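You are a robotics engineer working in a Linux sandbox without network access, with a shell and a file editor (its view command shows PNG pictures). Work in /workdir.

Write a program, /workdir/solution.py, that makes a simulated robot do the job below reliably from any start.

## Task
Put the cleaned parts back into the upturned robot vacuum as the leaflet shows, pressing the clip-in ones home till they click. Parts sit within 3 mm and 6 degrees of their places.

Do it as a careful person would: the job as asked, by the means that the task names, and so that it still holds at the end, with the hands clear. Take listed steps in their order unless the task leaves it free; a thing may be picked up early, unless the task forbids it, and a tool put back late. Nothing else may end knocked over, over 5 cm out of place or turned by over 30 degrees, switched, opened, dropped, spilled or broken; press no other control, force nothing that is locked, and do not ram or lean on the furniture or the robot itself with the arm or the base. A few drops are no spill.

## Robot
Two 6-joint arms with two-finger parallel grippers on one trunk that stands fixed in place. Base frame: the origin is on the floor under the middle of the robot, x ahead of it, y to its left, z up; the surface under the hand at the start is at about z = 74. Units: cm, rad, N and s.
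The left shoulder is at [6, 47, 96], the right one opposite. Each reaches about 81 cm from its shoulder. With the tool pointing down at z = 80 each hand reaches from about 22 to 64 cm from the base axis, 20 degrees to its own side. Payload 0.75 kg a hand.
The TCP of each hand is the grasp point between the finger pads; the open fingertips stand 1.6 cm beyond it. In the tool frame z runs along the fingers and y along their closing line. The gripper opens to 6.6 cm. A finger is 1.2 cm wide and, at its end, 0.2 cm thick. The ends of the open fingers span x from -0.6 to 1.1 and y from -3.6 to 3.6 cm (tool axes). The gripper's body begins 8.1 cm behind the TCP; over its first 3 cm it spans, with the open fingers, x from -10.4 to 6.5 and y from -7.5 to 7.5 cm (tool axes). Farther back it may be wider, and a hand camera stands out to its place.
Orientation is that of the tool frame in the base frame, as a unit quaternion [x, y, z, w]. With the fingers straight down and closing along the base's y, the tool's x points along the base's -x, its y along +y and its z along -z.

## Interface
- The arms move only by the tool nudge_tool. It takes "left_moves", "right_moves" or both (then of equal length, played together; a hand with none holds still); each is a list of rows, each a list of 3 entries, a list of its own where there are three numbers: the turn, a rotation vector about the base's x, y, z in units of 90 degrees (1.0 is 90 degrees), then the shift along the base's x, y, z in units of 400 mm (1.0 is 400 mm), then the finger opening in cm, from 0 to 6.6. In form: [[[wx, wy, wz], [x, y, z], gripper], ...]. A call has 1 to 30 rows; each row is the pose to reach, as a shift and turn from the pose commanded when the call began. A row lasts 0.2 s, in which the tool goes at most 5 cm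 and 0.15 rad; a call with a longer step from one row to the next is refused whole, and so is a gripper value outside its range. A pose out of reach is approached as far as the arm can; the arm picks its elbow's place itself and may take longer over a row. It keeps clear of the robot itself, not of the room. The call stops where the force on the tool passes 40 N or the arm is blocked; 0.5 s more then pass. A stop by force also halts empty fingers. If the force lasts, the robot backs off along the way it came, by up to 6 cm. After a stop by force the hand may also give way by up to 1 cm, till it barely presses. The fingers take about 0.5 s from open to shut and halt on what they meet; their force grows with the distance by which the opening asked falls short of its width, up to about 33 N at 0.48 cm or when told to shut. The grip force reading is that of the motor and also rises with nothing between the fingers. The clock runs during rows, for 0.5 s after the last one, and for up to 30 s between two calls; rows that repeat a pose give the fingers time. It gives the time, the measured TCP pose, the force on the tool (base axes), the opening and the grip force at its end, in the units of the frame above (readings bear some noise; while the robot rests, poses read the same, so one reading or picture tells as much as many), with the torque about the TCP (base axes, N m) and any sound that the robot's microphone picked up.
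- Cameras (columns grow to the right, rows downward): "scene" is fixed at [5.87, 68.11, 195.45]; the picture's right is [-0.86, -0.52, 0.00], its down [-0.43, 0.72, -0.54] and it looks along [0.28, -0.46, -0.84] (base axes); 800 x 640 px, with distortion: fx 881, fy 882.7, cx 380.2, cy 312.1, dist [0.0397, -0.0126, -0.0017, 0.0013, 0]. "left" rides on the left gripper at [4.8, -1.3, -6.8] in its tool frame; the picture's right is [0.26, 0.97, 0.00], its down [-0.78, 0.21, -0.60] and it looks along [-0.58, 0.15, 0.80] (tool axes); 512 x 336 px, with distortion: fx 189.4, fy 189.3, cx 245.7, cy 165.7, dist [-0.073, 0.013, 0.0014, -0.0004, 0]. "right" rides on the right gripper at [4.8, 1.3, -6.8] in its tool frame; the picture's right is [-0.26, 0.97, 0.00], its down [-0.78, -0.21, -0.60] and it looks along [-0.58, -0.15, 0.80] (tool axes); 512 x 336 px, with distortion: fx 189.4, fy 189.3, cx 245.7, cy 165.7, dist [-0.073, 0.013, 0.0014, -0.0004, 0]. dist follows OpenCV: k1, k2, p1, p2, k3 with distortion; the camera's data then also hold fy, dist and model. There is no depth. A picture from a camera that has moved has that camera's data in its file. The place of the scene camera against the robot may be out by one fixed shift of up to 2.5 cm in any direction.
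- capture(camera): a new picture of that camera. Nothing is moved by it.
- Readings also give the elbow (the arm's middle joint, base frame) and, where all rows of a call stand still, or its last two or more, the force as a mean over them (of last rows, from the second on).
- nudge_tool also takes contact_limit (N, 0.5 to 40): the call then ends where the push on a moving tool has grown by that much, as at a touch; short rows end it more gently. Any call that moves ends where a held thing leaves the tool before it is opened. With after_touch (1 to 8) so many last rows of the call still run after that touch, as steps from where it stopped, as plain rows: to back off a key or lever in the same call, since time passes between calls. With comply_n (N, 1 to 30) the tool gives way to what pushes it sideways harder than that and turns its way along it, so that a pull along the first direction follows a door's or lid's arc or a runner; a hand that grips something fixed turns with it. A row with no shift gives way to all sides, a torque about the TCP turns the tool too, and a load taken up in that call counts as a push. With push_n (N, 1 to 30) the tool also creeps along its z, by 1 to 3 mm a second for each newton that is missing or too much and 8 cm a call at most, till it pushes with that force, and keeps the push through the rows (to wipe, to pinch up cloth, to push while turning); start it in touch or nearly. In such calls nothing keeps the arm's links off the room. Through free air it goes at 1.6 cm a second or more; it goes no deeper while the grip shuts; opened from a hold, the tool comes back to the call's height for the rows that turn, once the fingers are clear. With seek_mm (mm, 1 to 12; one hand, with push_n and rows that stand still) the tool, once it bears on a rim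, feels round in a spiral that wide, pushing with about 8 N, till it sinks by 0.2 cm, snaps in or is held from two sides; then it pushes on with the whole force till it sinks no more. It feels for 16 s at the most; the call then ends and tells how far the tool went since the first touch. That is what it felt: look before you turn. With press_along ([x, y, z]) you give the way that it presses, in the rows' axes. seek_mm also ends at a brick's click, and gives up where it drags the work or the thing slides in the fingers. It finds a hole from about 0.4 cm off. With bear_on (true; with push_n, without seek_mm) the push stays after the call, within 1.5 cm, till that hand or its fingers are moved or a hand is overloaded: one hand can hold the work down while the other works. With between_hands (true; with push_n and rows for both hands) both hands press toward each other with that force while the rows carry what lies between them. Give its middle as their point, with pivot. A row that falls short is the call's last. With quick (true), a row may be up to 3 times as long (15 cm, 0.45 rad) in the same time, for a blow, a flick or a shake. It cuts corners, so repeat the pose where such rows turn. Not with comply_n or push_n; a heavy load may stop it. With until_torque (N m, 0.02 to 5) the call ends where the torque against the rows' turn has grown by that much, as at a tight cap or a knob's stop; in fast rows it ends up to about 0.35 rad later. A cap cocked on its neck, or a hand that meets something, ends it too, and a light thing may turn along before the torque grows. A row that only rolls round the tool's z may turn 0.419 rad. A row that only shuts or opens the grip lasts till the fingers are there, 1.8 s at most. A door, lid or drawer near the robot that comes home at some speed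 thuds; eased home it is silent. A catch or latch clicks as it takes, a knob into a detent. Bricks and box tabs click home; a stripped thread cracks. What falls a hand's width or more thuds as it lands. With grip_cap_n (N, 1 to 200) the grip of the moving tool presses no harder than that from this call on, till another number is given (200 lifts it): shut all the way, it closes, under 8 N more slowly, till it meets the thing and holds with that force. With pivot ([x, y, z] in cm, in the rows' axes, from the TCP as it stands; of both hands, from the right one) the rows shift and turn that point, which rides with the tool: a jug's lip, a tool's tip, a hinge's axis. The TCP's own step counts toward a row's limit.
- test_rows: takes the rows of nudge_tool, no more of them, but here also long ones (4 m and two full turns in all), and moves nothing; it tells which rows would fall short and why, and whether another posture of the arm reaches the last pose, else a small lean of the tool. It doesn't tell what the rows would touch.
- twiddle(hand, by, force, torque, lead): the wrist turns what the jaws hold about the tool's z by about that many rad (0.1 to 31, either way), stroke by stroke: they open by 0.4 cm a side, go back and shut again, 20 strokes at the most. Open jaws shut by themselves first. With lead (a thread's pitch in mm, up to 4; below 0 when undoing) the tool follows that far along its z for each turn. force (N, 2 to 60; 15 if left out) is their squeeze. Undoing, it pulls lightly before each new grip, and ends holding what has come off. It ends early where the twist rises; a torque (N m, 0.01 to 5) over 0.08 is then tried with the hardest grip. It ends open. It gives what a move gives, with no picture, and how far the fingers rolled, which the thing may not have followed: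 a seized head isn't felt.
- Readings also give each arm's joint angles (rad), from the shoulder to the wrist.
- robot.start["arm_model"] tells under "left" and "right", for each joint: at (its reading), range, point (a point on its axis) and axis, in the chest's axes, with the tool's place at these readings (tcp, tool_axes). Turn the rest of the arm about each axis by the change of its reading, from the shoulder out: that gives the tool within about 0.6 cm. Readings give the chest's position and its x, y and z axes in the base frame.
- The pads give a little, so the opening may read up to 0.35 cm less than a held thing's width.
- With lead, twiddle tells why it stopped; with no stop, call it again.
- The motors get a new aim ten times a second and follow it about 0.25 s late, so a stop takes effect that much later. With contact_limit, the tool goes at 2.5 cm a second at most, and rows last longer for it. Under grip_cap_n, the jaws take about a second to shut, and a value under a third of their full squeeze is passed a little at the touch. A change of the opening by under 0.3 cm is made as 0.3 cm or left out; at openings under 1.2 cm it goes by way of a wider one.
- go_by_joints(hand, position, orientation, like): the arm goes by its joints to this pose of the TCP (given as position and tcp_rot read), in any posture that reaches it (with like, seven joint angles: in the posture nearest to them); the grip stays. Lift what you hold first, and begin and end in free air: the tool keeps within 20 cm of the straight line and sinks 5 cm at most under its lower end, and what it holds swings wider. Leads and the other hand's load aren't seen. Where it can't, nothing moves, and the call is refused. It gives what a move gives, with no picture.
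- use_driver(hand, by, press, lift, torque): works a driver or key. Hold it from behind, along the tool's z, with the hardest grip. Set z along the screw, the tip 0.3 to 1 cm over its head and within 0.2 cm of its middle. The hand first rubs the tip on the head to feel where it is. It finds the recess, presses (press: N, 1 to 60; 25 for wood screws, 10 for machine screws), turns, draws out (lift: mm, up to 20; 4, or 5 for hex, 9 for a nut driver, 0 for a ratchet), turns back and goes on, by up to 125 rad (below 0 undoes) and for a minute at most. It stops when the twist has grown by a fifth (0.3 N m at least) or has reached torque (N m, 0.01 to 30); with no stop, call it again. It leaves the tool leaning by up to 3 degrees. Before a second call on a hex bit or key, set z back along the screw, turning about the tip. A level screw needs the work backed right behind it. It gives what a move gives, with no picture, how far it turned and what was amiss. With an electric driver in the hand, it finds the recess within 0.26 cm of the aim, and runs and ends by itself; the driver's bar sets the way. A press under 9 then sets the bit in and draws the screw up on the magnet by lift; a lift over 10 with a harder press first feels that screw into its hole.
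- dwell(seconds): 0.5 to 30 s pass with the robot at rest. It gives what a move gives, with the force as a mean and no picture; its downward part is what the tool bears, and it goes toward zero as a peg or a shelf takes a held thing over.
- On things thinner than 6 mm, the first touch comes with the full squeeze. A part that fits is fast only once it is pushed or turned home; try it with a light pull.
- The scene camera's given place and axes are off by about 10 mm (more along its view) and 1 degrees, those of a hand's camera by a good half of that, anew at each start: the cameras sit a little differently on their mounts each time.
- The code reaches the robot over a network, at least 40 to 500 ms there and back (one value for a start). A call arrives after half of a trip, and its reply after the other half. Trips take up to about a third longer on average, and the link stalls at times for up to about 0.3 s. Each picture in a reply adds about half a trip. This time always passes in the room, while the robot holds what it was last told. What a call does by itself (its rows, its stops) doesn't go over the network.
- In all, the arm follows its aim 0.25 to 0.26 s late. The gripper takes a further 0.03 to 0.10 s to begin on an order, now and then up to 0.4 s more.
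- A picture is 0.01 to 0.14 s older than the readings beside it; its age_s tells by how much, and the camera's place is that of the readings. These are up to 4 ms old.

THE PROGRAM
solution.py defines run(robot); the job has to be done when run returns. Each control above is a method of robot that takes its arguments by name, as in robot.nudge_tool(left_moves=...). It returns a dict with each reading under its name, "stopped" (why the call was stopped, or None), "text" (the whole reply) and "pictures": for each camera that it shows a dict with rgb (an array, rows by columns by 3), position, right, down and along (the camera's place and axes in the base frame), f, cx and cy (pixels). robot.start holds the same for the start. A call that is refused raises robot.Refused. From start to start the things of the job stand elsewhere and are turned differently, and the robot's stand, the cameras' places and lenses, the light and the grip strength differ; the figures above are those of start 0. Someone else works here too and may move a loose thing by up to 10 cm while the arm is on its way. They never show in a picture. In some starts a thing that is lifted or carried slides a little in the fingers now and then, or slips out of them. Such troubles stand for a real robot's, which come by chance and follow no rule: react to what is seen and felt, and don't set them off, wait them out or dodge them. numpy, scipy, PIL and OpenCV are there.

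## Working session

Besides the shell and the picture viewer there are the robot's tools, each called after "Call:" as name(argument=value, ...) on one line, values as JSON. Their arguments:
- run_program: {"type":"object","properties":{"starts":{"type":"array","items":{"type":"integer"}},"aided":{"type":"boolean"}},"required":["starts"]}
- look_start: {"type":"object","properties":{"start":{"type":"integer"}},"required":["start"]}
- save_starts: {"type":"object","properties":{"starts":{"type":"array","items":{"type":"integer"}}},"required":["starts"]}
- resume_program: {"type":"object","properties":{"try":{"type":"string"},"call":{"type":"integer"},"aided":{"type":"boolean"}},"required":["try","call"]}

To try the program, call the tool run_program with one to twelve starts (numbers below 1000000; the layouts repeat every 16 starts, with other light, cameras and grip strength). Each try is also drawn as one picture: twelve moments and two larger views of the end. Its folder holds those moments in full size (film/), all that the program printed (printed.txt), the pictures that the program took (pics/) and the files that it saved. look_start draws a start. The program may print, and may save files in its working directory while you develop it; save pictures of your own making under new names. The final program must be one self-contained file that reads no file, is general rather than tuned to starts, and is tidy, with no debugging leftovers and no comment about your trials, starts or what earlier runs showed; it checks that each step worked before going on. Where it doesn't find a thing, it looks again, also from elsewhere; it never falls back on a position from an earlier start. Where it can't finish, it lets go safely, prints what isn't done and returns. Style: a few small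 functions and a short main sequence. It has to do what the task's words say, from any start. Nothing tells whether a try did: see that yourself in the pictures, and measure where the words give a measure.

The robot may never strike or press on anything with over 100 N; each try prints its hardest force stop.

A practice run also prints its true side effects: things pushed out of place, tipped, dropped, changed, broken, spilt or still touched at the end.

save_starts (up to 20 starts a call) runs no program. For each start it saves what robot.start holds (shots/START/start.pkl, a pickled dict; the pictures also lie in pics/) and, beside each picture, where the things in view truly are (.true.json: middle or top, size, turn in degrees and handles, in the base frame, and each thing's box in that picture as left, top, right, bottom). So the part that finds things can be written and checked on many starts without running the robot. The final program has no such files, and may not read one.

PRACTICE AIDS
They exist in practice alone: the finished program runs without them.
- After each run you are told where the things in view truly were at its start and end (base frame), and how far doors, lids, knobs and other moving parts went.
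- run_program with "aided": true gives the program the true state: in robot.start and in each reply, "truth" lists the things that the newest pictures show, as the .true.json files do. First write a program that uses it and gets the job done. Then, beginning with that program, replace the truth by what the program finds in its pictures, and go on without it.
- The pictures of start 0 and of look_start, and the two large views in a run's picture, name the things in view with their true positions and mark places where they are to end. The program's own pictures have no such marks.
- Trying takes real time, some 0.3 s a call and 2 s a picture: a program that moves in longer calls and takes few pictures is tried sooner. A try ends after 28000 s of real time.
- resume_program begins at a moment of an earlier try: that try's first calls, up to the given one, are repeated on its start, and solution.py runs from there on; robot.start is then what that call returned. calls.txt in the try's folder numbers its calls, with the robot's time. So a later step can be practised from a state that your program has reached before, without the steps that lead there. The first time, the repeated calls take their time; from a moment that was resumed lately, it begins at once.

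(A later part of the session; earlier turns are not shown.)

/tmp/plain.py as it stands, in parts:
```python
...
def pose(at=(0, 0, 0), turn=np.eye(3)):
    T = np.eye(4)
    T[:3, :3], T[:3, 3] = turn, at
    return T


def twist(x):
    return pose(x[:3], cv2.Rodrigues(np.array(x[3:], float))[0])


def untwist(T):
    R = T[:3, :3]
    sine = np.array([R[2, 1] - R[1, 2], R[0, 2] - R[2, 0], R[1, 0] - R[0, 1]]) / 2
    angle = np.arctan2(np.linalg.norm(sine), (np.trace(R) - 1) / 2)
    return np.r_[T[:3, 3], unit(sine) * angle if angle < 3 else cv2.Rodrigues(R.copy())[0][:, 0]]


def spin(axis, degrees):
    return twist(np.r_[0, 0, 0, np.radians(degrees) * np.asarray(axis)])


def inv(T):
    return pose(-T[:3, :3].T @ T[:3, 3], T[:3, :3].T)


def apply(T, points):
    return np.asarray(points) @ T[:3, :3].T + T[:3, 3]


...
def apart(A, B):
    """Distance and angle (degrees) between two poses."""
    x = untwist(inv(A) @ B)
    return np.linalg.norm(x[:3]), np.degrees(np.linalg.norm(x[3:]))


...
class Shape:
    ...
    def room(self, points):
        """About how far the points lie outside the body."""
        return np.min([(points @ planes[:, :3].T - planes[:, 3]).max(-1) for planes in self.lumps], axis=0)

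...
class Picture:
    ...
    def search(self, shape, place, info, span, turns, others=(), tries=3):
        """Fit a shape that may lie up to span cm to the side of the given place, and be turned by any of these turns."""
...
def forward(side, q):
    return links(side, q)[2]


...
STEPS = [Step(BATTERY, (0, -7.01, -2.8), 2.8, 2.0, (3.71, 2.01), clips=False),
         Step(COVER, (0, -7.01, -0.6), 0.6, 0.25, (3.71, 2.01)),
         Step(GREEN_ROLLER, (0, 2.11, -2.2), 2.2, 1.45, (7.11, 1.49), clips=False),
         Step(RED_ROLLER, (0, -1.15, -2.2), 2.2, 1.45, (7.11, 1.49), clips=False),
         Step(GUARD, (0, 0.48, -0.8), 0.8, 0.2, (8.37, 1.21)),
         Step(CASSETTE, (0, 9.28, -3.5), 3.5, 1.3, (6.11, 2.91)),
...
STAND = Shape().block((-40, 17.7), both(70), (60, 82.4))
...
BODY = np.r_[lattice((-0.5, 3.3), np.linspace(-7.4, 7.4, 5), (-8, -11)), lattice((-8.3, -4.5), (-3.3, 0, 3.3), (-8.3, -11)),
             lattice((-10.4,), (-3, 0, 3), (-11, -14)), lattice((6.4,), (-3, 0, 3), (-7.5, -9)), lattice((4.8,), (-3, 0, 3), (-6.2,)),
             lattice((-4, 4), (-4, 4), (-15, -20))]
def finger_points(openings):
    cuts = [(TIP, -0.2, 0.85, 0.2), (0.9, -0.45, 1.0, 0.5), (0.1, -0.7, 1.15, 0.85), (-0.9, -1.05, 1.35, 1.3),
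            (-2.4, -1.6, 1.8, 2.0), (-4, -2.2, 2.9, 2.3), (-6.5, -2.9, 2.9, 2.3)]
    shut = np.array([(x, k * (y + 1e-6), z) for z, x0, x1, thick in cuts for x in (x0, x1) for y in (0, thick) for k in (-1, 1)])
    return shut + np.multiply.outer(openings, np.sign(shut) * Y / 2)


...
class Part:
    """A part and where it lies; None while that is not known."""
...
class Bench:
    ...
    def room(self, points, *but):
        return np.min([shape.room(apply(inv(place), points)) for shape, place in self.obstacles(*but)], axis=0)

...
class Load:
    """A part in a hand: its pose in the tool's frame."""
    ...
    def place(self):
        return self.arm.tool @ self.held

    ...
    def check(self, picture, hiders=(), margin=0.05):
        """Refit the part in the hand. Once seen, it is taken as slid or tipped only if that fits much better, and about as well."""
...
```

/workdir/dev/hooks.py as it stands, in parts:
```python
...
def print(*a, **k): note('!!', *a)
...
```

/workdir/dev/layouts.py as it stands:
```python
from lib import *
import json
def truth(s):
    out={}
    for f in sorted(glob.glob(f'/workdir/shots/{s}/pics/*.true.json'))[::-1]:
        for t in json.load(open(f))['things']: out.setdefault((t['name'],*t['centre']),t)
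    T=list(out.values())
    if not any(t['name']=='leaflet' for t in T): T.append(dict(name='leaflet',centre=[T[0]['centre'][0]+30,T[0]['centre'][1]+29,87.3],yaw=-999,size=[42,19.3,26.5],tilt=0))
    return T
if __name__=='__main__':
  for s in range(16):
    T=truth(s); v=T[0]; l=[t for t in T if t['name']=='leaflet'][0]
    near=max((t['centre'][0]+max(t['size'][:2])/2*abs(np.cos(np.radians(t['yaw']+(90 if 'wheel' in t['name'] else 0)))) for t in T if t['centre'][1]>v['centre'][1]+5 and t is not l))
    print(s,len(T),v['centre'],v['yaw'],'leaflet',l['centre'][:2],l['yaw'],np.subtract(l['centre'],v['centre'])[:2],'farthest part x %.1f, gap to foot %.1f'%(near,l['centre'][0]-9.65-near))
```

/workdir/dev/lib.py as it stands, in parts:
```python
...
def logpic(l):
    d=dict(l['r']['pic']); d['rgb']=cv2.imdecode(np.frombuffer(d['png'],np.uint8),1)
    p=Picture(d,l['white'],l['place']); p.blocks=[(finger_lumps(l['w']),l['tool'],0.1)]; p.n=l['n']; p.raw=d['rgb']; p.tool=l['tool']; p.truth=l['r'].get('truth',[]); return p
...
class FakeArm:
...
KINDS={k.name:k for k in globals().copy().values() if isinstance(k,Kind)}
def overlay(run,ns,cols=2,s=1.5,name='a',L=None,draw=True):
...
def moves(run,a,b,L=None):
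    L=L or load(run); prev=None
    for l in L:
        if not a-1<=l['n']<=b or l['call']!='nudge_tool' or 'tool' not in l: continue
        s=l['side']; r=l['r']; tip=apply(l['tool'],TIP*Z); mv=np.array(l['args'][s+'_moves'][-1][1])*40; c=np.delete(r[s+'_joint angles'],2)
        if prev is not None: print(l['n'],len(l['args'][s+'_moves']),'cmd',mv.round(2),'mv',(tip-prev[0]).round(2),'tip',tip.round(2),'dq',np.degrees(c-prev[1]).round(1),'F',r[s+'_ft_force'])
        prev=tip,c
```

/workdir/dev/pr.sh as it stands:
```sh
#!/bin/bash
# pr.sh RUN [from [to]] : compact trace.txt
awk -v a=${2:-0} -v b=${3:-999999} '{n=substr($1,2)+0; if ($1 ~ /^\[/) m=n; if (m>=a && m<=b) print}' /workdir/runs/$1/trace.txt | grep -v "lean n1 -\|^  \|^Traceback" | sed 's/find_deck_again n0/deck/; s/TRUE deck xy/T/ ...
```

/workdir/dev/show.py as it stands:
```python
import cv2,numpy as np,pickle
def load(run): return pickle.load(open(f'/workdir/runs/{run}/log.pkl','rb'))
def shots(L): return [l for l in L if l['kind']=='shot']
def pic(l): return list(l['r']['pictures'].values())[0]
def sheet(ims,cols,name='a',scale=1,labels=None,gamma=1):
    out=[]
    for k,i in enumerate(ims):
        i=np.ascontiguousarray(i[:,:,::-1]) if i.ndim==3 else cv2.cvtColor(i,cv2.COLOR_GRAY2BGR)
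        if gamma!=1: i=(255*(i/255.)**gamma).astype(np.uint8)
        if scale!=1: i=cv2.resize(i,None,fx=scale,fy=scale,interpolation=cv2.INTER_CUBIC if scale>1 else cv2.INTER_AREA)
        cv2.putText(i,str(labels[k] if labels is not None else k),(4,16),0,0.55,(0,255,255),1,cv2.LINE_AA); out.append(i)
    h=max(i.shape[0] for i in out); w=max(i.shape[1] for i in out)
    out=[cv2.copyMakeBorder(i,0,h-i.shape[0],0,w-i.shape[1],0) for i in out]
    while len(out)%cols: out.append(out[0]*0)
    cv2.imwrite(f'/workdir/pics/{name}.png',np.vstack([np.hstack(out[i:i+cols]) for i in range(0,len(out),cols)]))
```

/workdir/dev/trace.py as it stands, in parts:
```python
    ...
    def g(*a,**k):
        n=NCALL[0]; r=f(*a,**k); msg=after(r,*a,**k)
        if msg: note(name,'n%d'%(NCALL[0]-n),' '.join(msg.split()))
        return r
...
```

```bash
cd /workdir/dev; python3 -c "
from lib import *
L=load('016_start4'); moves('',445,463,L); overlay('016_start4',[443,446,464],cols=2,s=1.4,L=L)
rows,ok=pickle.load(open('body.pkl','rb'))
import collections
r=[]
for run,n,side,q,w in ok:
    T=forward(side,q); r.append((STAND.room(apply(T,finger_points(w))).min(),STAND.room(apply(T,BODY)).min()))
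r=np.array(r); print(np.histogram(r[:,0],[-1,0,.5,.75,1,1.25,1.5,2,2.5,3])[0],np.histogram(r[:,1],[-1,0,.5,.75,1,1.25,1.5,2,2.5,3])[0])
"; cat feas.py
```

```text
447 5 cmd [ 0.28 -0.73 -1.73] mv [ 0.12 -0.3  -1.91] tip [ 73.53 -27.94  80.38] dq [-0.1  2.4 -0.8 -1.9 -0.4  2.4] F [-1.7, -1.1, 2.7]
448 2 cmd [ 0.05 -0.14 -0.4 ] mv [ 0.01 -0.19 -0.54] tip [ 73.54 -28.13  79.84] dq [-0.2  0.5  0.  -0.2 -0.4  0.1] F [-2.2, -0.8, 2.5]
449 2 cmd [ 0.03 -0.13 -0.42] mv [ 0.02  0.   -0.38] tip [ 73.56 -28.12  79.46] dq [ 0.   0.4  0.  -0.3 -0.3  0.4] F [-1.2, 0.5, 3.0]
450 2 cmd [ 0.07 -0.21 -0.32] mv [ 0.09 -0.26 -0.33] tip [ 73.65 -28.39  79.13] dq [-0.3  0.3  0.  -0.3 -0.4  0.3] F [0.4, -0.3, 1.8]
451 2 cmd [0.37 0.17 0.49] mv [ 0.15  0.01 -0.03] tip [ 73.8  -28.38  79.1 ] dq [ 0.   0.7 -1.5  1.   0.9 -1.2] F [-11.3, -4.7, 2.4]
452 2 cmd [-0.21  0.6  -0.11] mv [-0.04 -0.1  -0.13] tip [ 73.75 -28.48  78.97] dq [ 0.   0.3 -0.5  0.1  0.5  0. ] F [-10.0, -4.6, 2.8]
453 2 cmd [-0.18  0.16 -0.57] mv [-0.04  0.34 -0.13] tip [ 73.71 -28.14  78.84] dq [ 0.3  0.2  0.  -0.6 -0.2  0.9] F [-1.0, -0.4, 2.6]
454 2 cmd [ 0.08 -0.64  0.05] mv [ 0.06 -0.   -0.23] tip [ 73.78 -28.14  78.61] dq [-0.1  0.   0.5 -0.1 -0.8  0. ] F [2.9, 1.5, -0.1]
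455 2 cmd [-0.08 -0.13 -0.36] mv [-0.18 -0.12 -0.46] tip [ 73.59 -28.27  78.15] dq [-0.1  0.   0.9 -0.6 -0.5  0.8] F [5.1, 2.6, -0.1]
456 2 cmd [ 0.28  0.05 -0.42] mv [ 0.05 -0.04 -0.43] tip [ 73.64 -28.3   77.72] dq [ 0.   0.7 -0.8  0.1  0.1  0. ] F [-10.9, -4.6, 3.0]
457 2 cmd [ 0.02  0.13 -0.35] mv [ 0.09  0.01 -0.33] tip [ 73.73 -28.3   77.39] dq [ 0.   0.8 -0.8  0.1  0.1 -0.2] F [-10.1, -4.7, 2.1]
458 2 cmd [ 0.04 -0.1  -0.34] mv [ 0.01 -0.   -0.19] tip [ 73.74 -28.3   77.2 ] dq [ 0.   0.2 -0.2  0.   0.   0. ] F [-10.2, -4.2, 4.3]
459 2 cmd [-0.01 -0.01 -0.32] mv [ 0.07  0.01 -0.07] tip [ 73.81 -28.29  77.13] dq [-0.1  0.3 -0.2 -0.3 -0.2  0.1] F [-8.8, -3.4, 5.3]
460 2 cmd [ 0.    0.   -0.29] mv [ 0.09  0.02 -0.02] tip [ 73.91 -28.27  77.12] dq [ 0.   0.2 -0.3 -0.1 -0.1  0.1] F [-9.2, -4.8, 6.4]
461 2 cmd [ 0.  -0.   0.6] mv [-0.01 -0.01 -0.02] tip [ 73.9  -28.28  77.09] dq [ 0.   0.  -0.2  0.2  0.1  0. ] F [-4.8, -2.0, 2.2]
463 1 cmd [0. 0. 0.] mv [-3.54  0.04  6.77] tip [ 70.36 -28.24  83.86] dq [ -8.7 -10.1  -4.6  53.8  16.4 -75.7] F [-12.2, -3.3, 0.9]
[ 0 36 70 70 43 12 15  7 20] [ 0  0  0  1  5 47 94 66 70]
from layouts import *
def world(s,rng=None):
    T=truth(s); v=T[0]; deck=pose(v['centre'][:2]+[81.])@spin(Z,v['yaw']); b=Bench([FakeArm('left'),FakeArm('right')],deck); n=0
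    for a in b.arms.values(): a.parked=False
    for t in T:
        if t['name'] not in('leaflet','robot vacuum'):
            k=KN.get(t['name'])
            if k is None: k=(GREEN_ROLLER,RED_ROLLER)[n]; n+=1
            next(p for p in b.parts if p.kind is k and p.place is None).place=pose(t['centre'][:2]+[74.])@spin(Z,t['yaw'])@(ON_SIDE if t['tilt']>45 else pose())
    b.mark_bounds()
    return b
def tilt(T): return int(round(np.degrees(np.arccos(-T[2,2]))*(1 if T[2,0]>0 else -1)))
def short(k): return k.name.split()[0][:4]+k.name.split()[1][:1]
def route_for(b,step,part):
    goals=[raised(b.seat(step)@spin(Z,t),step.release) for t in step.kind.turns]; obs=b.obstacles(part)
    r=plan_route(step.kind,part.place,goals,resting_spots(b,part),obs)
    return r,goals
if __name__=='__main__':
  for s in map(int,sys.argv[1:]) if sys.argv[1:] else range(16):
    b=world(s); out=[]; t0=time.time()
    for step in STEPS:
        part=next(p for p in b.parts if p.kind is step.kind and not p.seated); k=step.kind
        if k is CASSETTE: out.append('(%.1f)'%max(reach_costs(st.kind, goals_of(b, st, b.seat(step) @ st.seat)).min() for st in STEPS if st.within))
        if k is CASSETTE and far_off(b):
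            d=pose(3.2*unit((SHOULDER['right']-b.deck[:3,3])*[1,1,0]))@turned(b.deck,-8); out.append('PULL')
            for p in b.parts:
                if p.seated: p.place=d@inv(b.deck)@p.place
            b.deck=d
        r,goals=route_for(b,step,part)
        for _ in range(2):
            if not r:
                try: by=choose_drag(b,step,part); touch_pose(b,part.top,part)
                except Trouble as t: out.append(str(t)[:12]); break
                part.place=pose(by)@part.place; out.append('drag%s'%by[:2].round().astype(int)); r,goals=route_for(b,step,part)
        if not r: out.append('%s:FAIL(%s)'%(short(k),'pick' if not np.isfinite(reach_costs(k,[part.place])).any() else 'goal' if not np.isfinite(reach_costs(k,goals)).any() else 'hit'))
        else:
            txt=[];cur=part.place
            for side,g,to in r: txt.append('%s%d/%d'%(side[0].upper(),tilt(cur@g.tool),tilt(to@g.tool))); cur=to
            gc=strain(r[-1][0],r[-1][2]@r[-1][1].tool)
            if len(r)>1 or gc>2.5: out.append(short(k)+':'+'>'.join(txt)+('[%.0f]'%gc if gc>2.5 else '')+'ROUGH'*r[-1][1].rough)
        part.place,part.seated=b.seat(step),True
        try: sd,T=touch_pose(b,part.top,part)
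        except Trouble: out.append(short(k)+':NOTOUCH')
    print(s,b.deck[:2,3].round(0),' '.join(out),'%.0fs'%(time.time()-t0),flush=True)
```

View /workdir/pics/a.png

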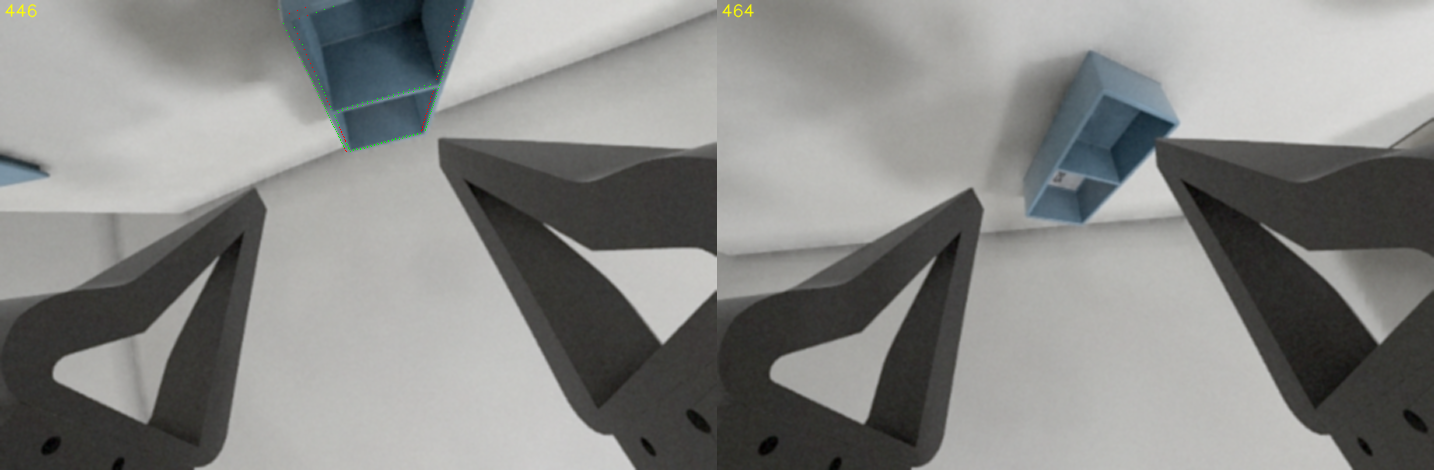

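```bash
cd /workdir; dev/pr.sh 016_start7 745 790 | cut -c1-200; dev/pr.sh 016_start7 915 1000 | cut -c1-170; cd dev;  python3 -c "
from lib import *
L=load('016_start7'); moves('',760,770,L);moves('',921,930,L); overlay('016_start7',[760,761,764,921,922,932,933],cols=2,s=1.2,L=L)"
```

```text
[745] approach n8 [0.04 0.06 0.5 ] rot [ 1.4 -0.6 0.2]
[748] lower n3 above 1.36 off [0.15 0.11] rot [ 1.7 -0.3 0.3] F [-6.1 -2.3 11.3]
[749] chk q0.93 w0.70 held [0.85 -0.02 0.07] [-0.0 -38.0 1.7]
[749] deck q0.67 a200 d [-0.08 0.14 -0.02] | rel [-0.04 0.1 1.57] [0.4 1.5 -0.1] T [0.1 0.6] foot 0.9 yaw 0 tilt 0
[751] chk q0.90 w0.70 held [0.85 -0.02 0.07] [-0.0 -38.0 1.7]
[751] deck q0.68 a179 d [-0.02 -0.08 0.03] | rel [0.28 0.0 2.65] [-0.2 -0.0 0.0] T [0.3 0.4] foot 1.8 yaw 0 tilt 2
[756] approach n5 [-0.25 0.35 2.48] rot [ 0.9 0.8 -0.7]
[759] lower n3 above 3.48 off [0.06 0.49] rot [ 1.7 0.1 -0.7] F [-10.1 -7.2 24.4]
[760] chk q0.87 w0.67 held [0.85 -0.02 0.07] [-0.0 -38.0 1.7]
[760] deck q0.56 a138 d [-0.17 0.16 -0.05] | rel [-0.27 -0.17 3.72] [-0.4 1.8 -0.9] T [-0.3 0.2] foot 3.0 yaw -1 tilt 1
[761] !! the roller guard does not go into its place
[764] chk q1.17 w0.67 held [0.87 -0.02 0.07] [-0.5 -38.7 0.9]
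[766] approach n2 [-0.35 0.5 2.48] rot [ 0.7 1. -0.4]
[767] STOP stopped in row 2 (right hand): the force on the tool passed its limit at 40 N (the readings are from after the stop); the commanded pose is
[772] lower n6 above 3.26 off [-0.14 0.52] rot [ 1.1 1.2 -0.7] F [-9.4 -0.5 15.8]
[778] choose_route n0 roller guard right w0.8 tilt 24/25 turn 0 from [ 50. -31.] to [46. -7.]
[787] approach n7 [-0.02 -0.01 0.08] rot [ 0.1 -0.1 0. ]
[918] approach n5 [-0.15 0.43 1.69] rot [ 1.1 -0.3 0.2]
[920] lower n2 above 2.66 off [-0.13 0.43] rot [1.3 0.1 0.1] F [-8.8 2.8 10.4]
[921] chk q0.81 w0.67 held [0.83 -0.01 0.06] [-0.3 -34.7 0.7]
[921] deck q0.65 a151 d [ 0.17 -0.09 0.04] | rel [-0.56 -0.1 2.81] [-0.2 1.4 0.3] T [-0.5 0.2] foot 2.1 yaw 179 tilt 1
[922] !! the roller guard does not go into its place
[925] STOP stopped in row 2 (right hand): the force on the tool passed its limit at 46 N (the readings are from after the stop); the commanded pose is
[925] !! the right arm was stopped on its way
[926] STOP stopped in row 11 (right hand): the force on the tool passed its limit at 42 N (the readings are from after the stop); the commanded pose i
[926] !! the right arm was stopped on its way
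[926] STEP FAILED the roller guard could not be brought to its place
[927] STOP stopped in row 11 (right hand): the force on the tool passed its limit at 42 N (the readings are from after the stop); the commanded pose i
[927] !! the right arm was stopped on its way
[928] STOP stopped in row 10 (right hand): the force on the tool passed its limit at 40 N (the readings are from after the stop); the commanded pose i
[928] INJECT at [22.18  3.52  1.66]
[930] !! a part is no longer in the fingers
[933] choose_route n0 dust cassette right w0.2 tilt -29/-30 turn 0 from [ 70. -24.] to [54. -8.]
[941] approach n6 [0.03 0.05 0.11] rot [ 0.3 -0.3 -0.3]
[946] lower n5 above -0.17 off [-0.07 -0.06] rot [ 0. 0.5 -0.3] F [-11.7 -3.3 2.1]
[949] chk q1.19 w0.11 held [-0.23 0.01 0.03] [0.4 0.4 0.1]
[951] chk q1.09 w0.11 held [-0.23 0.01 0.03] [0.4 0.4 0.1]
[951] deck q0.08 a90 d [0. 0. 0.] | rel [0.11 0.54 7.82] [2.1 -0.9 0.2] T [2.4 6.1] foot 4.2 yaw -9 tilt 3
[970] approach n19 [-0.01 0.02 0.12] rot [-0. 0. 0.1]
[974] lower n4 above 2.39 off [0.12 0.13] rot [ 0.3 -1. 0.2] F [0.6 0.8 5.8]
[975] chk q0.89 w0.14 held [-0.23 0.07 0.01] [3.4 0.6 -1.1]
[975] deck q0.11 a87 d [0. 0. 0.] | rel [0.09 0.13 3.71] [0.8 -3.0 -0.2] T [2.3 5.9] foot 0.0 yaw -10 tilt 3
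[977] chk q1.09 w0.11 held [-0.24 0.0 0.0] [0.5 0.7 0.0]
[977] deck q0.25 a89 d [0. 0. 0.] | rel [0.59 -0.7 4.38] [-1.9 -1.6 -0.7] T [2.7 5. ] foot 0.9 yaw -10 tilt 2
761 4 cmd [0.  0.  3.2] mv [-0.56 -0.24 -0.69] tip [45.08 -1.89 85.  ] dq [ 0.3 -0.3  0.3 -3.3 -0.7  2.4] F [5.0, 3.5, -3.9]
763 2 cmd [-0.   -0.02 -1.6 ] mv [  5.75 -24.97  -4.91] tip [ 50.83 -26.86  80.09] dq [-32.1   1.9  11.5  -6.4  16.5 -21.7] F [-5.3, 0.3, 3.3]
765 6 cmd [-0.97  0.76 -2.25] mv [-1.28  0.81 -1.44] tip [ 49.55 -26.05  78.64] dq [ 1.   1.4  1.5  1.2 -0.1 -0.4] F [-13.0, -1.2, 18.4]
766 2 cmd [ 0.08 -0.12 -0.39] mv [ 0.09 -0.06  0.06] tip [ 49.64 -26.11  78.71] dq [-0.1  0.1 -0.2  0.1  0.2  0.3] F [-19.6, -1.0, 27.5]
767 2 cmd [ 0.11 -0.13 -0.4 ] mv [0.17 0.   0.08] tip [ 49.81 -26.11  78.79] dq [-0.1  0.2 -0.5 -0.1  0.3  0.6] F [-1.7, 1.3, 4.4]
768 2 cmd [ 0.   -0.   -0.35] mv [-0.01 -0.    0.01] tip [ 49.8  -26.11  78.8 ] dq [0. 0. 0. 0. 0. 0.] F [-3.5, 0.0, 4.4]
769 2 cmd [ 0.   -0.   -0.35] mv [ 0.01  0.   -0.01] tip [ 49.81 -26.11  78.79] dq [0. 0. 0. 0. 0. 0.] F [-8.4, -0.8, 10.8]
770 2 cmd [ 0.    0.   -0.35] mv [ 0.03 -0.01  0.  ] tip [ 49.84 -26.12  78.79] dq [0.  0.  0.  0.1 0.  0. ] F [-10.3, -1.9, 17.0]
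922 4 cmd [ 0.  -0.   3.2] mv [ 0.1  -0.56  0.77] tip [45.05 -4.27 85.55] dq [-0.4 -1.5 -0.1 -3.3  0.   3.6] F [0.7, 4.2, -2.1]
925 2 cmd [-0.03 -0.02 -2.84] mv [  6.38 -31.9   -1.38] tip [ 51.43 -36.18  84.17] dq [   0.7   16.7  -31.4 -122.8   53.7 -110.9] F [2.8, 1.5, -0.8]
926 11 cmd [-2.39  0.95 -5.7 ] mv [-0.86  1.47 -0.47] tip [ 50.57 -34.71  83.7 ] dq [ 2.2 -2.   4.4  0.6 -3.3  5.5] F [6.2, 3.4, -2.0]
927 11 cmd [-1.41 -0.63 -5.27] mv [-0.11  0.    0.13] tip [ 50.46 -34.7   83.83] dq [ 0.  -0.2  0.   0.3  0.2 -1.2] F [3.6, 2.0, -0.3]
928 10 cmd [-1.31 -0.64 -5.41] mv [-1.28 -0.74  0.59] tip [ 49.18 -35.44  84.42] dq [ 0.  -1.3  2.9 -0.2  1.7 -1.4] F [-1.1, -0.6, 1.4]
929 3 cmd [0. 0. 0.] mv [-0.01 -0.   -0.  ] tip [ 49.17 -35.44  84.42] dq [0.  0.  0.  0.1 0.  0. ] F [1.3, 0.8, 0.0]
```

View /workdir/pics/a.png

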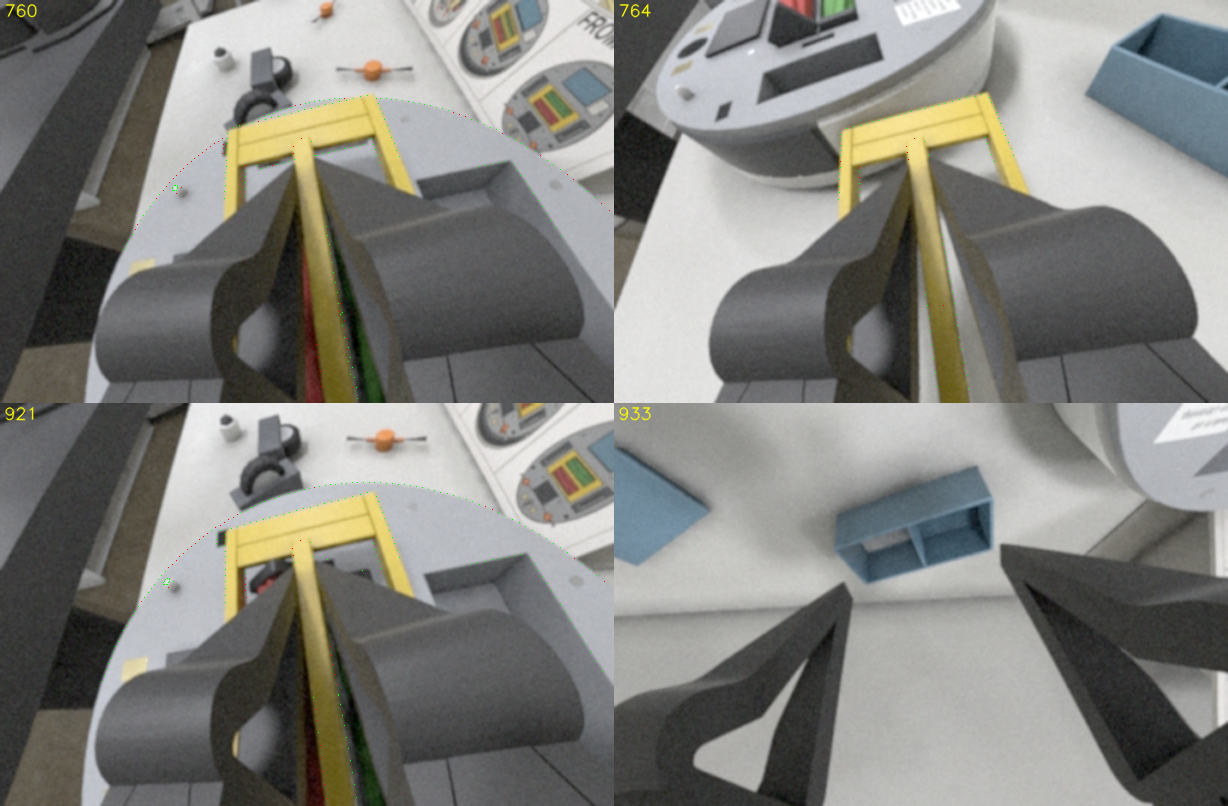

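```bash
cd /workdir; cat dev/att.py; python3 dev/att.py $(ls runs | grep "^016") | cut -c1-250
```

```text
import re,sys,collections
D=collections.defaultdict(list)
import os
for run in sys.argv[1:]:
    f=f'/workdir/runs/{run}/'; cur=None
    for l in open(f+('trace.txt' if os.path.exists(f+'trace.txt') else 'printed.txt')):
        m=re.search(r'choose_route n0 (\w+ \w+) (\w+) w([\d.]+) tilt (-?\d+)/(-?\d+) turn (\w+)',l)
        if m: cur=[m[1],int(m[5]),0] if m[6]!='None' else None
        if cur and 'find_deck_again' in l and 'rel' in l: cur[2]+=1
        if cur and ' press n' in l: D[cur[0]].append((cur[1],cur[2]//2,'' if ' HOME' in l and 'NOT' not in l else '!')); cur=None
for k,v in D.items(): print('%-15s'%k,' '.join('%d:%d%s'%x for x in sorted(v)))
battery pack    -20:1 -15:0! -15:1 -10:1 20:0! 25:1 35:1
battery cover   -25:2 -10:1 0:1 0:1 20:0! 25:1 30:1
green roller    -15:0! -10:1 -10:1 -5:1 -5:1 5:1 35:1
red roller      -10:0! -10:0! -10:1 -10:1 -10:1 0:1 5:1
roller guard    -10:1 -5:1 0:1 0:1 15:1
dust cassette   -30:1 -15:1 -10:1 5:1 35:1
foam filter     -20:0 -5:1! 0:1 20:6 30:1
pleated filter  -30:1 15:1 15:2 34:1
cassette lid    -30:3 0:0! 10:2 20:4
swivel caster   0:1 5:2 15:1! 25:1
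side brush      -10:1 -10:1 0:1 0:2 30:1
wheel unit      -1:1 0:1 5:1 15:3
```

```bash
cd /workdir/dev;  python3 -c "
from lib import *
L=load('016_start8'); moves('',528,550,L)
for l in L:
    if l['n'] in (527,551): print([t for t in l['r']['truth'] if 'foam' in t['name'] or 'cassette' in t['name']])
    if l['n']==544: print(l['tool'])
overlay('016_start8',[515,517,527,551],cols=2,s=1.5,L=L)"
```

```text
529 6 cmd [0.31 0.27 3.02] mv [-0.03 -0.03  1.29] tip [47.32 -9.21 83.5 ] dq [ 0.   0.  -2.6 -0.1  3.4  0.2] F [4.1, 3.2, -2.1]
530 3 cmd [-0.02 -0.02  2.5 ] mv [0.08 0.1  2.49] tip [47.4  -9.1  85.99] dq [ 0.  -0.7 -3.3  0.   4.   0.1] F [0.1, 0.2, -2.2]
532 13 cmd [ 0.04 -0.12 -3.43] mv [ 0.24 -0.04 -0.26] tip [47.65 -9.14 85.74] dq [  1.1  -1.5   3.3  -3.1  -3.6 140. ] F [0.1, 1.8, 2.5]
533 7 cmd [-0.13 -0.14 -4.41] mv [-0.39 -0.09 -4.85] tip [47.25 -9.23 80.88] dq [ -0.5  -1.   11.4   1.7 -13.3   0.2] F [2.0, 2.9, 0.8]
534 2 cmd [ 0.42  0.16 -0.08] mv [ 0.29 -0.   -0.06] tip [47.54 -9.23 80.82] dq [-0.2  0.7 -1.2  0.   0.6 -0.2] F [-7.2, -6.2, 1.0]
535 2 cmd [ 0.14  0.02 -0.39] mv [ 0.13  0.1  -0.21] tip [47.67 -9.13 80.61] dq [ 0.   0.5 -0.6  0.   0.1 -0.1] F [-5.2, -4.3, 3.0]
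536 2 cmd [-0.14 -0.25 -0.35] mv [ 0.11  0.04 -0.24] tip [47.78 -9.09 80.37] dq [ 0.   0.   0.6  0.  -1.1 -0.1] F [1.0, 0.4, 2.9]
537 2 cmd [ 0.   -0.18 -0.32] mv [-0.01 -0.04 -0.02] tip [47.77 -9.13 80.35] dq [-0.1  0.   0.   0.   0.   0. ] F [1.3, 3.0, 4.1]
538 2 cmd [-0.03 -0.15 -0.38] mv [ 0.   -0.03 -0.25] tip [47.78 -9.17 80.1 ] dq [ 0.  -0.1  0.6  0.  -0.7  0. ] F [3.6, 3.5, 6.0]
539 2 cmd [-0.03 -0.08 -0.17] mv [ 0.01 -0.02 -0.07] tip [47.79 -9.18 80.03] dq [ 0.  -0.1  0.3  0.  -0.5  0. ] F [3.4, 5.3, 8.6]
540 2 cmd [-0.07 -0.11 -0.32] mv [ 0.   -0.01 -0.05] tip [47.79 -9.19 79.99] dq [ 0.  -0.2  0.6  0.  -0.7  0. ] F [4.0, 4.5, 10.3]
541 2 cmd [-0.08 -0.11 -0.35] mv [ 0.01  0.02 -0.03] tip [47.8  -9.17 79.95] dq [ 0.  -0.3  0.6  0.  -0.7  0. ] F [3.4, 4.5, 11.3]
542 2 cmd [ 0.    0.   -0.35] mv [-0.    0.01 -0.01] tip [47.8  -9.15 79.94] dq [ 0.  -0.1  0.2  0.  -0.2  0. ] F [-0.1, 1.3, 11.3]
543 2 cmd [ 0.    0.   -0.35] mv [ 0.04  0.01 -0.11] tip [47.84 -9.15 79.83] dq [ 0.   0.   0.2  0.  -0.5  0. ] F [0.4, 1.6, 13.9]
544 2 cmd [0.  0.  0.6] mv [-0.   -0.01  0.02] tip [47.84 -9.16 79.85] dq [0.  0.  0.1 0.  0.  0. ] F [-0.1, 2.3, 11.4]
545 3 cmd [-0.2  -0.18 -0.56] mv [-0.  0. -0.] tip [47.83 -9.16 79.85] dq [-0.1 -0.1  0.1  0.3  0.  -0.3] F [4.5, 4.0, 12.0]
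546 3 cmd [-0.19 -0.18 -0.56] mv [-0.01  0.   -0.04] tip [47.82 -9.15 79.81] dq [ 0.   0.   0.   0.  -0.1 -0.1] F [2.0, 3.7, 14.7]
547 5 cmd [0.39 0.37 1.11] mv [-0.   -0.    0.03] tip [47.82 -9.16 79.84] dq [ 0.   0.1 -0.1  0.   0.2  0.1] F [-1.3, 1.4, 9.9]
548 4 cmd [0.   0.   5.45] mv [-0.75 -1.12  2.55] tip [ 47.07 -10.28  82.39] dq [-0.3 -1.8 -1.9 -0.2  7.3  0. ] F [0.6, 0.6, -3.8]
550 1 cmd [0. 0. 0.] mv [-0.07  1.01  7.05] tip [47.   -9.27 89.44] dq [  0.   -3.2  -7.6   2.2   9.4 -90.8] F [-1.3, -0.7, -1.6]
[{'name': 'foam filter', 'centre': [47.1, -9.7, 82.5], 'size': [5.2, 4.6, 1.3], 'yaw': -89.0, 'tilt': 5, 'foot_top_z': [81.6, 83.4]}, {'name': 'dust cassette', 'centre': [47.0, -6.3, 79.4], 'size': [12.0, 5.6, 4.0], 'yaw': -88.0, 'tilt': 0, 'foot_top_z': [77.4, 81.4]}, {'name': 'cassette lid', 'centre': [51.0, -46.7, 74.5], 'size': [12.0, 5.6, 1.0], 'yaw': -171.0, 'tilt': 0, 'foot_top_z': [74.0, 75.0]}]
[[-0.671  0.74   0.057 47.744]
 [ 0.742  0.668  0.053 -9.245]
 [ 0.001  0.078 -0.997 81.449]
 [ 0.     0.     0.     1.   ]]
[{'name': 'foam filter', 'centre': [46.9, -9.6, 78.5], 'size': [5.2, 4.6, 1.3], 'yaw': -89.0, 'tilt': 0, 'foot_top_z': [77.8, 79.1]}, {'name': 'dust cassette', 'centre': [46.9, -6.5, 79.4], 'size': [12.0, 5.6, 4.0], 'yaw': -89.0, 'tilt': 0, 'foot_top_z': [77.4, 81.4]}, {'name': 'cassette lid', 'centre': [51.0, -46.7, 74.5], 'size': [12.0, 5.6, 1.0], 'yaw': -171.0, 'tilt': 0, 'foot_top_z': [74.0, 75.0]}]
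```

View /workdir/pics/a.png

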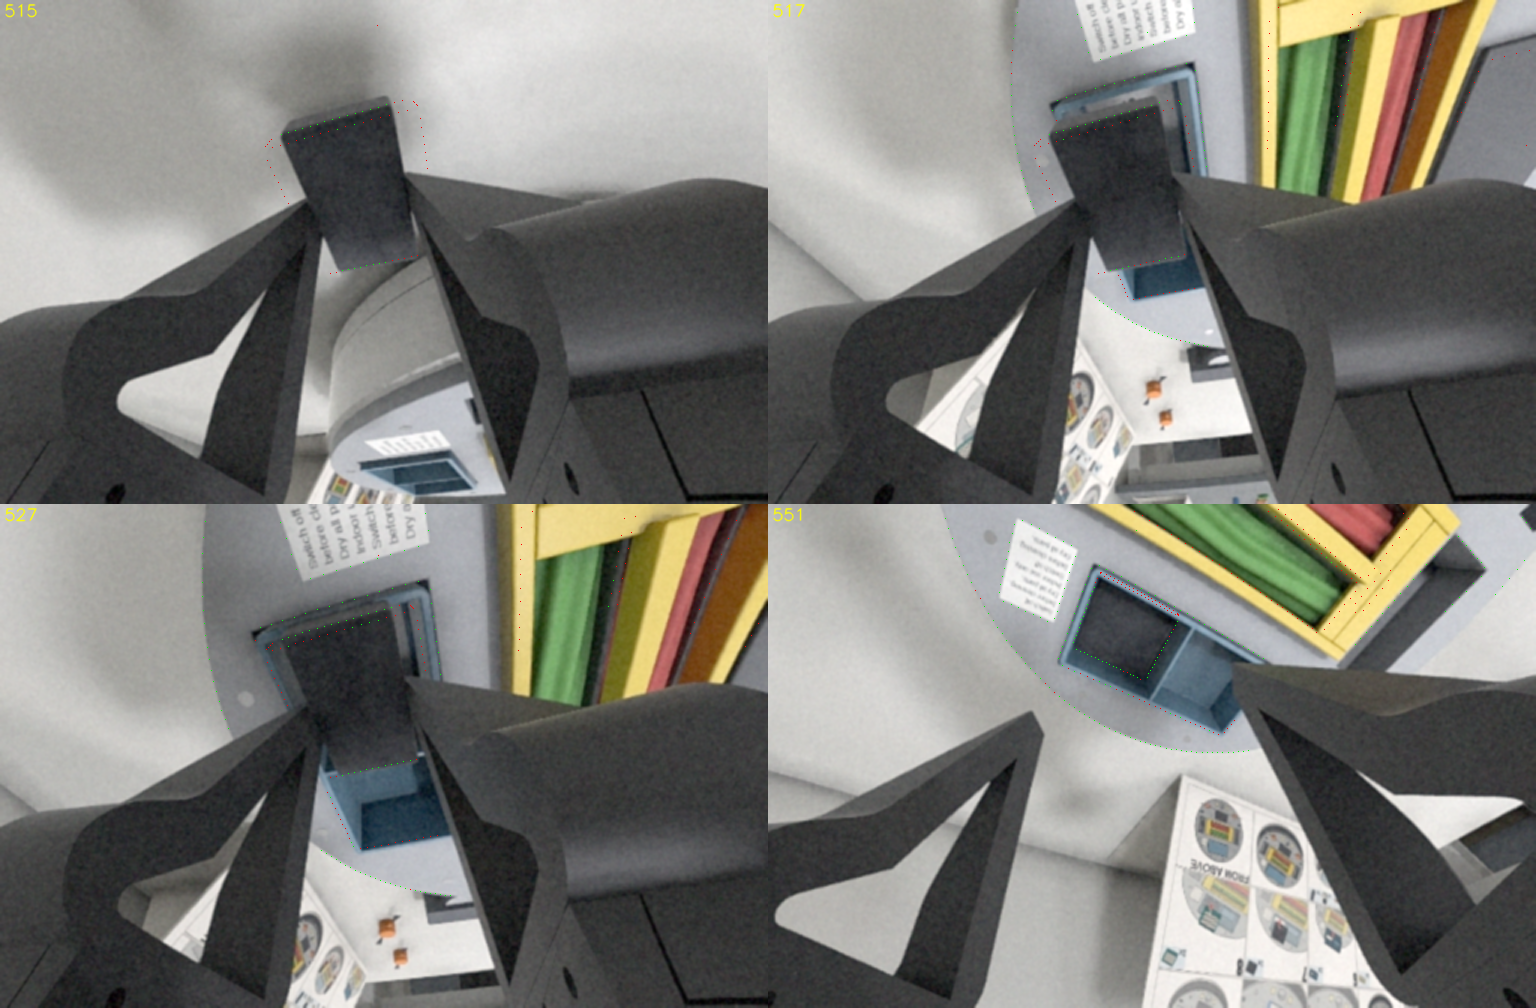

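```bash
cd /workdir/dev; cat > episodes.py <<'E'
"""collect every held-part episode (pictures and truth) into episodes.pkl"""
from lib import *
import re
EP=[]
for run in [r.split('/')[-2] for r in sorted(glob.glob('../runs/01[5-9]_*/log.pkl'))]:
    L=load(run); chk={}
    for l in open(f'../runs/{run}/trace.txt'):
        m=re.search(r'^\[(\d+)\] check n\d q([\d.]+) w([\d.]+) held \[(.*?)\] \[(.*?)\]',l)
        if m: chk[int(m[1])]=np.array((m[4]+' '+m[5]).split(),float)*np.r_[1,1,1,[np.pi/180]*3]
    pre=None; ep=None; bench=None
    for l in L:
        if 'bench' in l: bench=l['bench']
        if l['call']=='nudge_tool' and 'grip_cap_n' in l['args'] and 'tool' in l: ep=dict(run=run,n=l['n'],tool=l['tool'],w=l['r'][l['side']+'_gripper_width'],pre=pre,pics=[],side=l['side'],bench=bench); EP.append(ep)
        if l['call']=='capture' and 'fits' in l:
            if l['n'] in chk and ep:
                nm,T=l['fits'][0]
                if not ep['pics']:
                    G=inv(inv(l['tool'])@T)@twist(chk[l['n']]); ep['kind']=nm; ep['grasp']=int(np.argmin([sum(apart(G,g.tool)*np.array([10,1])) for g in KINDS[nm].grasps]))
                ep['pics'].append({k:v for k,v in l.items() if k!='bench'}|dict(old=chk[l['n']]))
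            elif l['fits'][-1][0]!='deck': pre=l['fits'][-1]
    del L
EP=[e for e in EP if e['pics'] and e['pre'] and e['pre'][0]==e['kind']]
for e in EP: e['pics']=e['pics'][:5]
pickle.dump(EP,open('episodes.pkl','wb')); print(len(EP))
E
python3 episodes.py; ls -la episodes.pkl
cat > replay.py <<'E'
from lib import *
import collections
EP=pickle.load(open('episodes.pkl','rb'))
def true_in_deck(l,kind,near):
    c=[t for t in l['r']['truth'] if t['name'].split()[-1]==kind.name.split()[-1] and (t['name'].split()[0]==kind.name.split()[0] or 'filter' not in t['name'])]
    v=[t for t in l['r']['truth'] if t['name']=='robot vacuum']
    if c and v:
        t=min(c,key=lambda t:np.linalg.norm(np.array(t['centre'])-near)); D=pose(v[0]['centre'][:2]+[81.])@spin(Z,v[0]['yaw'])
        return apply(inv(D),t['centre']),t['tilt']
def replay(which=None,verbose=False):
    R=collections.defaultdict(list)
    for e in EP:
        if which and not any(w in e['kind'] for w in which): continue
        k=KINDS[e['kind']]; g=k.grasps[e['grasp']]; arm=FakeArm(e['side']); arm.tool=e['tool']; arm.width=e['w']; part=Part(k); part.place=e['pre'][1]
        ld=Load(arm,part,g); nominal=ld.held
        for i,l in enumerate(e['pics']):
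            p=logpic(l); arm.tool=l['tool']; arm.width=l['w']; deck=[T for n,T in l['fits'] if n=='deck']; hid=[]
            if deck:
                st=min([s for s in STEPS if s.kind is k],key=lambda s:np.linalg.norm((deck[0]@s.seat-ld.place)[:2,3]))
                hid=[(st.walls,deck[0]@st.seat,0.0)]
            f=ld.check(p,hid,0.17 if i and i%2==0 else 0.05)
            tr=deck and true_in_deck(l,k,ld.place[:3,3])
            if tr:
                row=[]
                for H in (nominal,twist(l['old'])@inv(g.tool),ld.held):
                    T=inv(deck[0])@l['tool']@H; row.append(np.r_[apply(T,k.size*Z/2)-tr[0],np.degrees(np.arccos(min(1,T[2,2])))-tr[1]%90])
                R[e['kind']+' %.1f'%g.width,min(i,3)].append(row)
                if verbose: print(e['run'],l['n'],i,'q%.2f'%(f.quality/k.usual),'nom',row[0].round(2),'old',row[1].round(2),'new',row[2].round(2),'tilt',tr[1],'dev',(untwist(ld.held@g.tool)*np.r_[1,1,1,[57.3]*3]).round(1))
    for key,v in sorted(R.items()):
        v=np.array(v); v=v-np.median(v[:,0],0)*[0,0,1,0]*(abs(np.median(v[:,0,2]))>0.3)
        rms=lambda a:'xy %.2f z %.2f t %.1f'%(np.sqrt((a[:,:2]**2).sum(1).mean()),np.sqrt((a[:,2]**2).mean()),np.sqrt((a[:,3]**2).mean()))
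        if key[1]<3: print('%-20s %d n%2d'%(*key,len(v)),'| nom',rms(v[:,0]),'| old',rms(v[:,1]),'| new',rms(v[:,2]))
if __name__=='__main__': replay([a for a in sys.argv[1:] if a!='-v'],'-v' in sys.argv)
E
cat ed.py
```

```text
205
-rw-r--r-- 1 agent agent 139684338 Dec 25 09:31 episodes.pkl
def sub(f,a,b,cnt=1):
    f='/workdir/src/'+f if '/' not in f else f
    s=open(f).read(); assert a in s,(f,a); open(f,'w').write(s.replace(a,b,cnt))
def between(f,a,b,new):
    f='/workdir/src/'+f if '/' not in f else f
    s=open(f).read(); i=s.index(a); j=s.index(b,i) if b else len(s); open(f,'w').write(s[:i]+new+s[j:])
```

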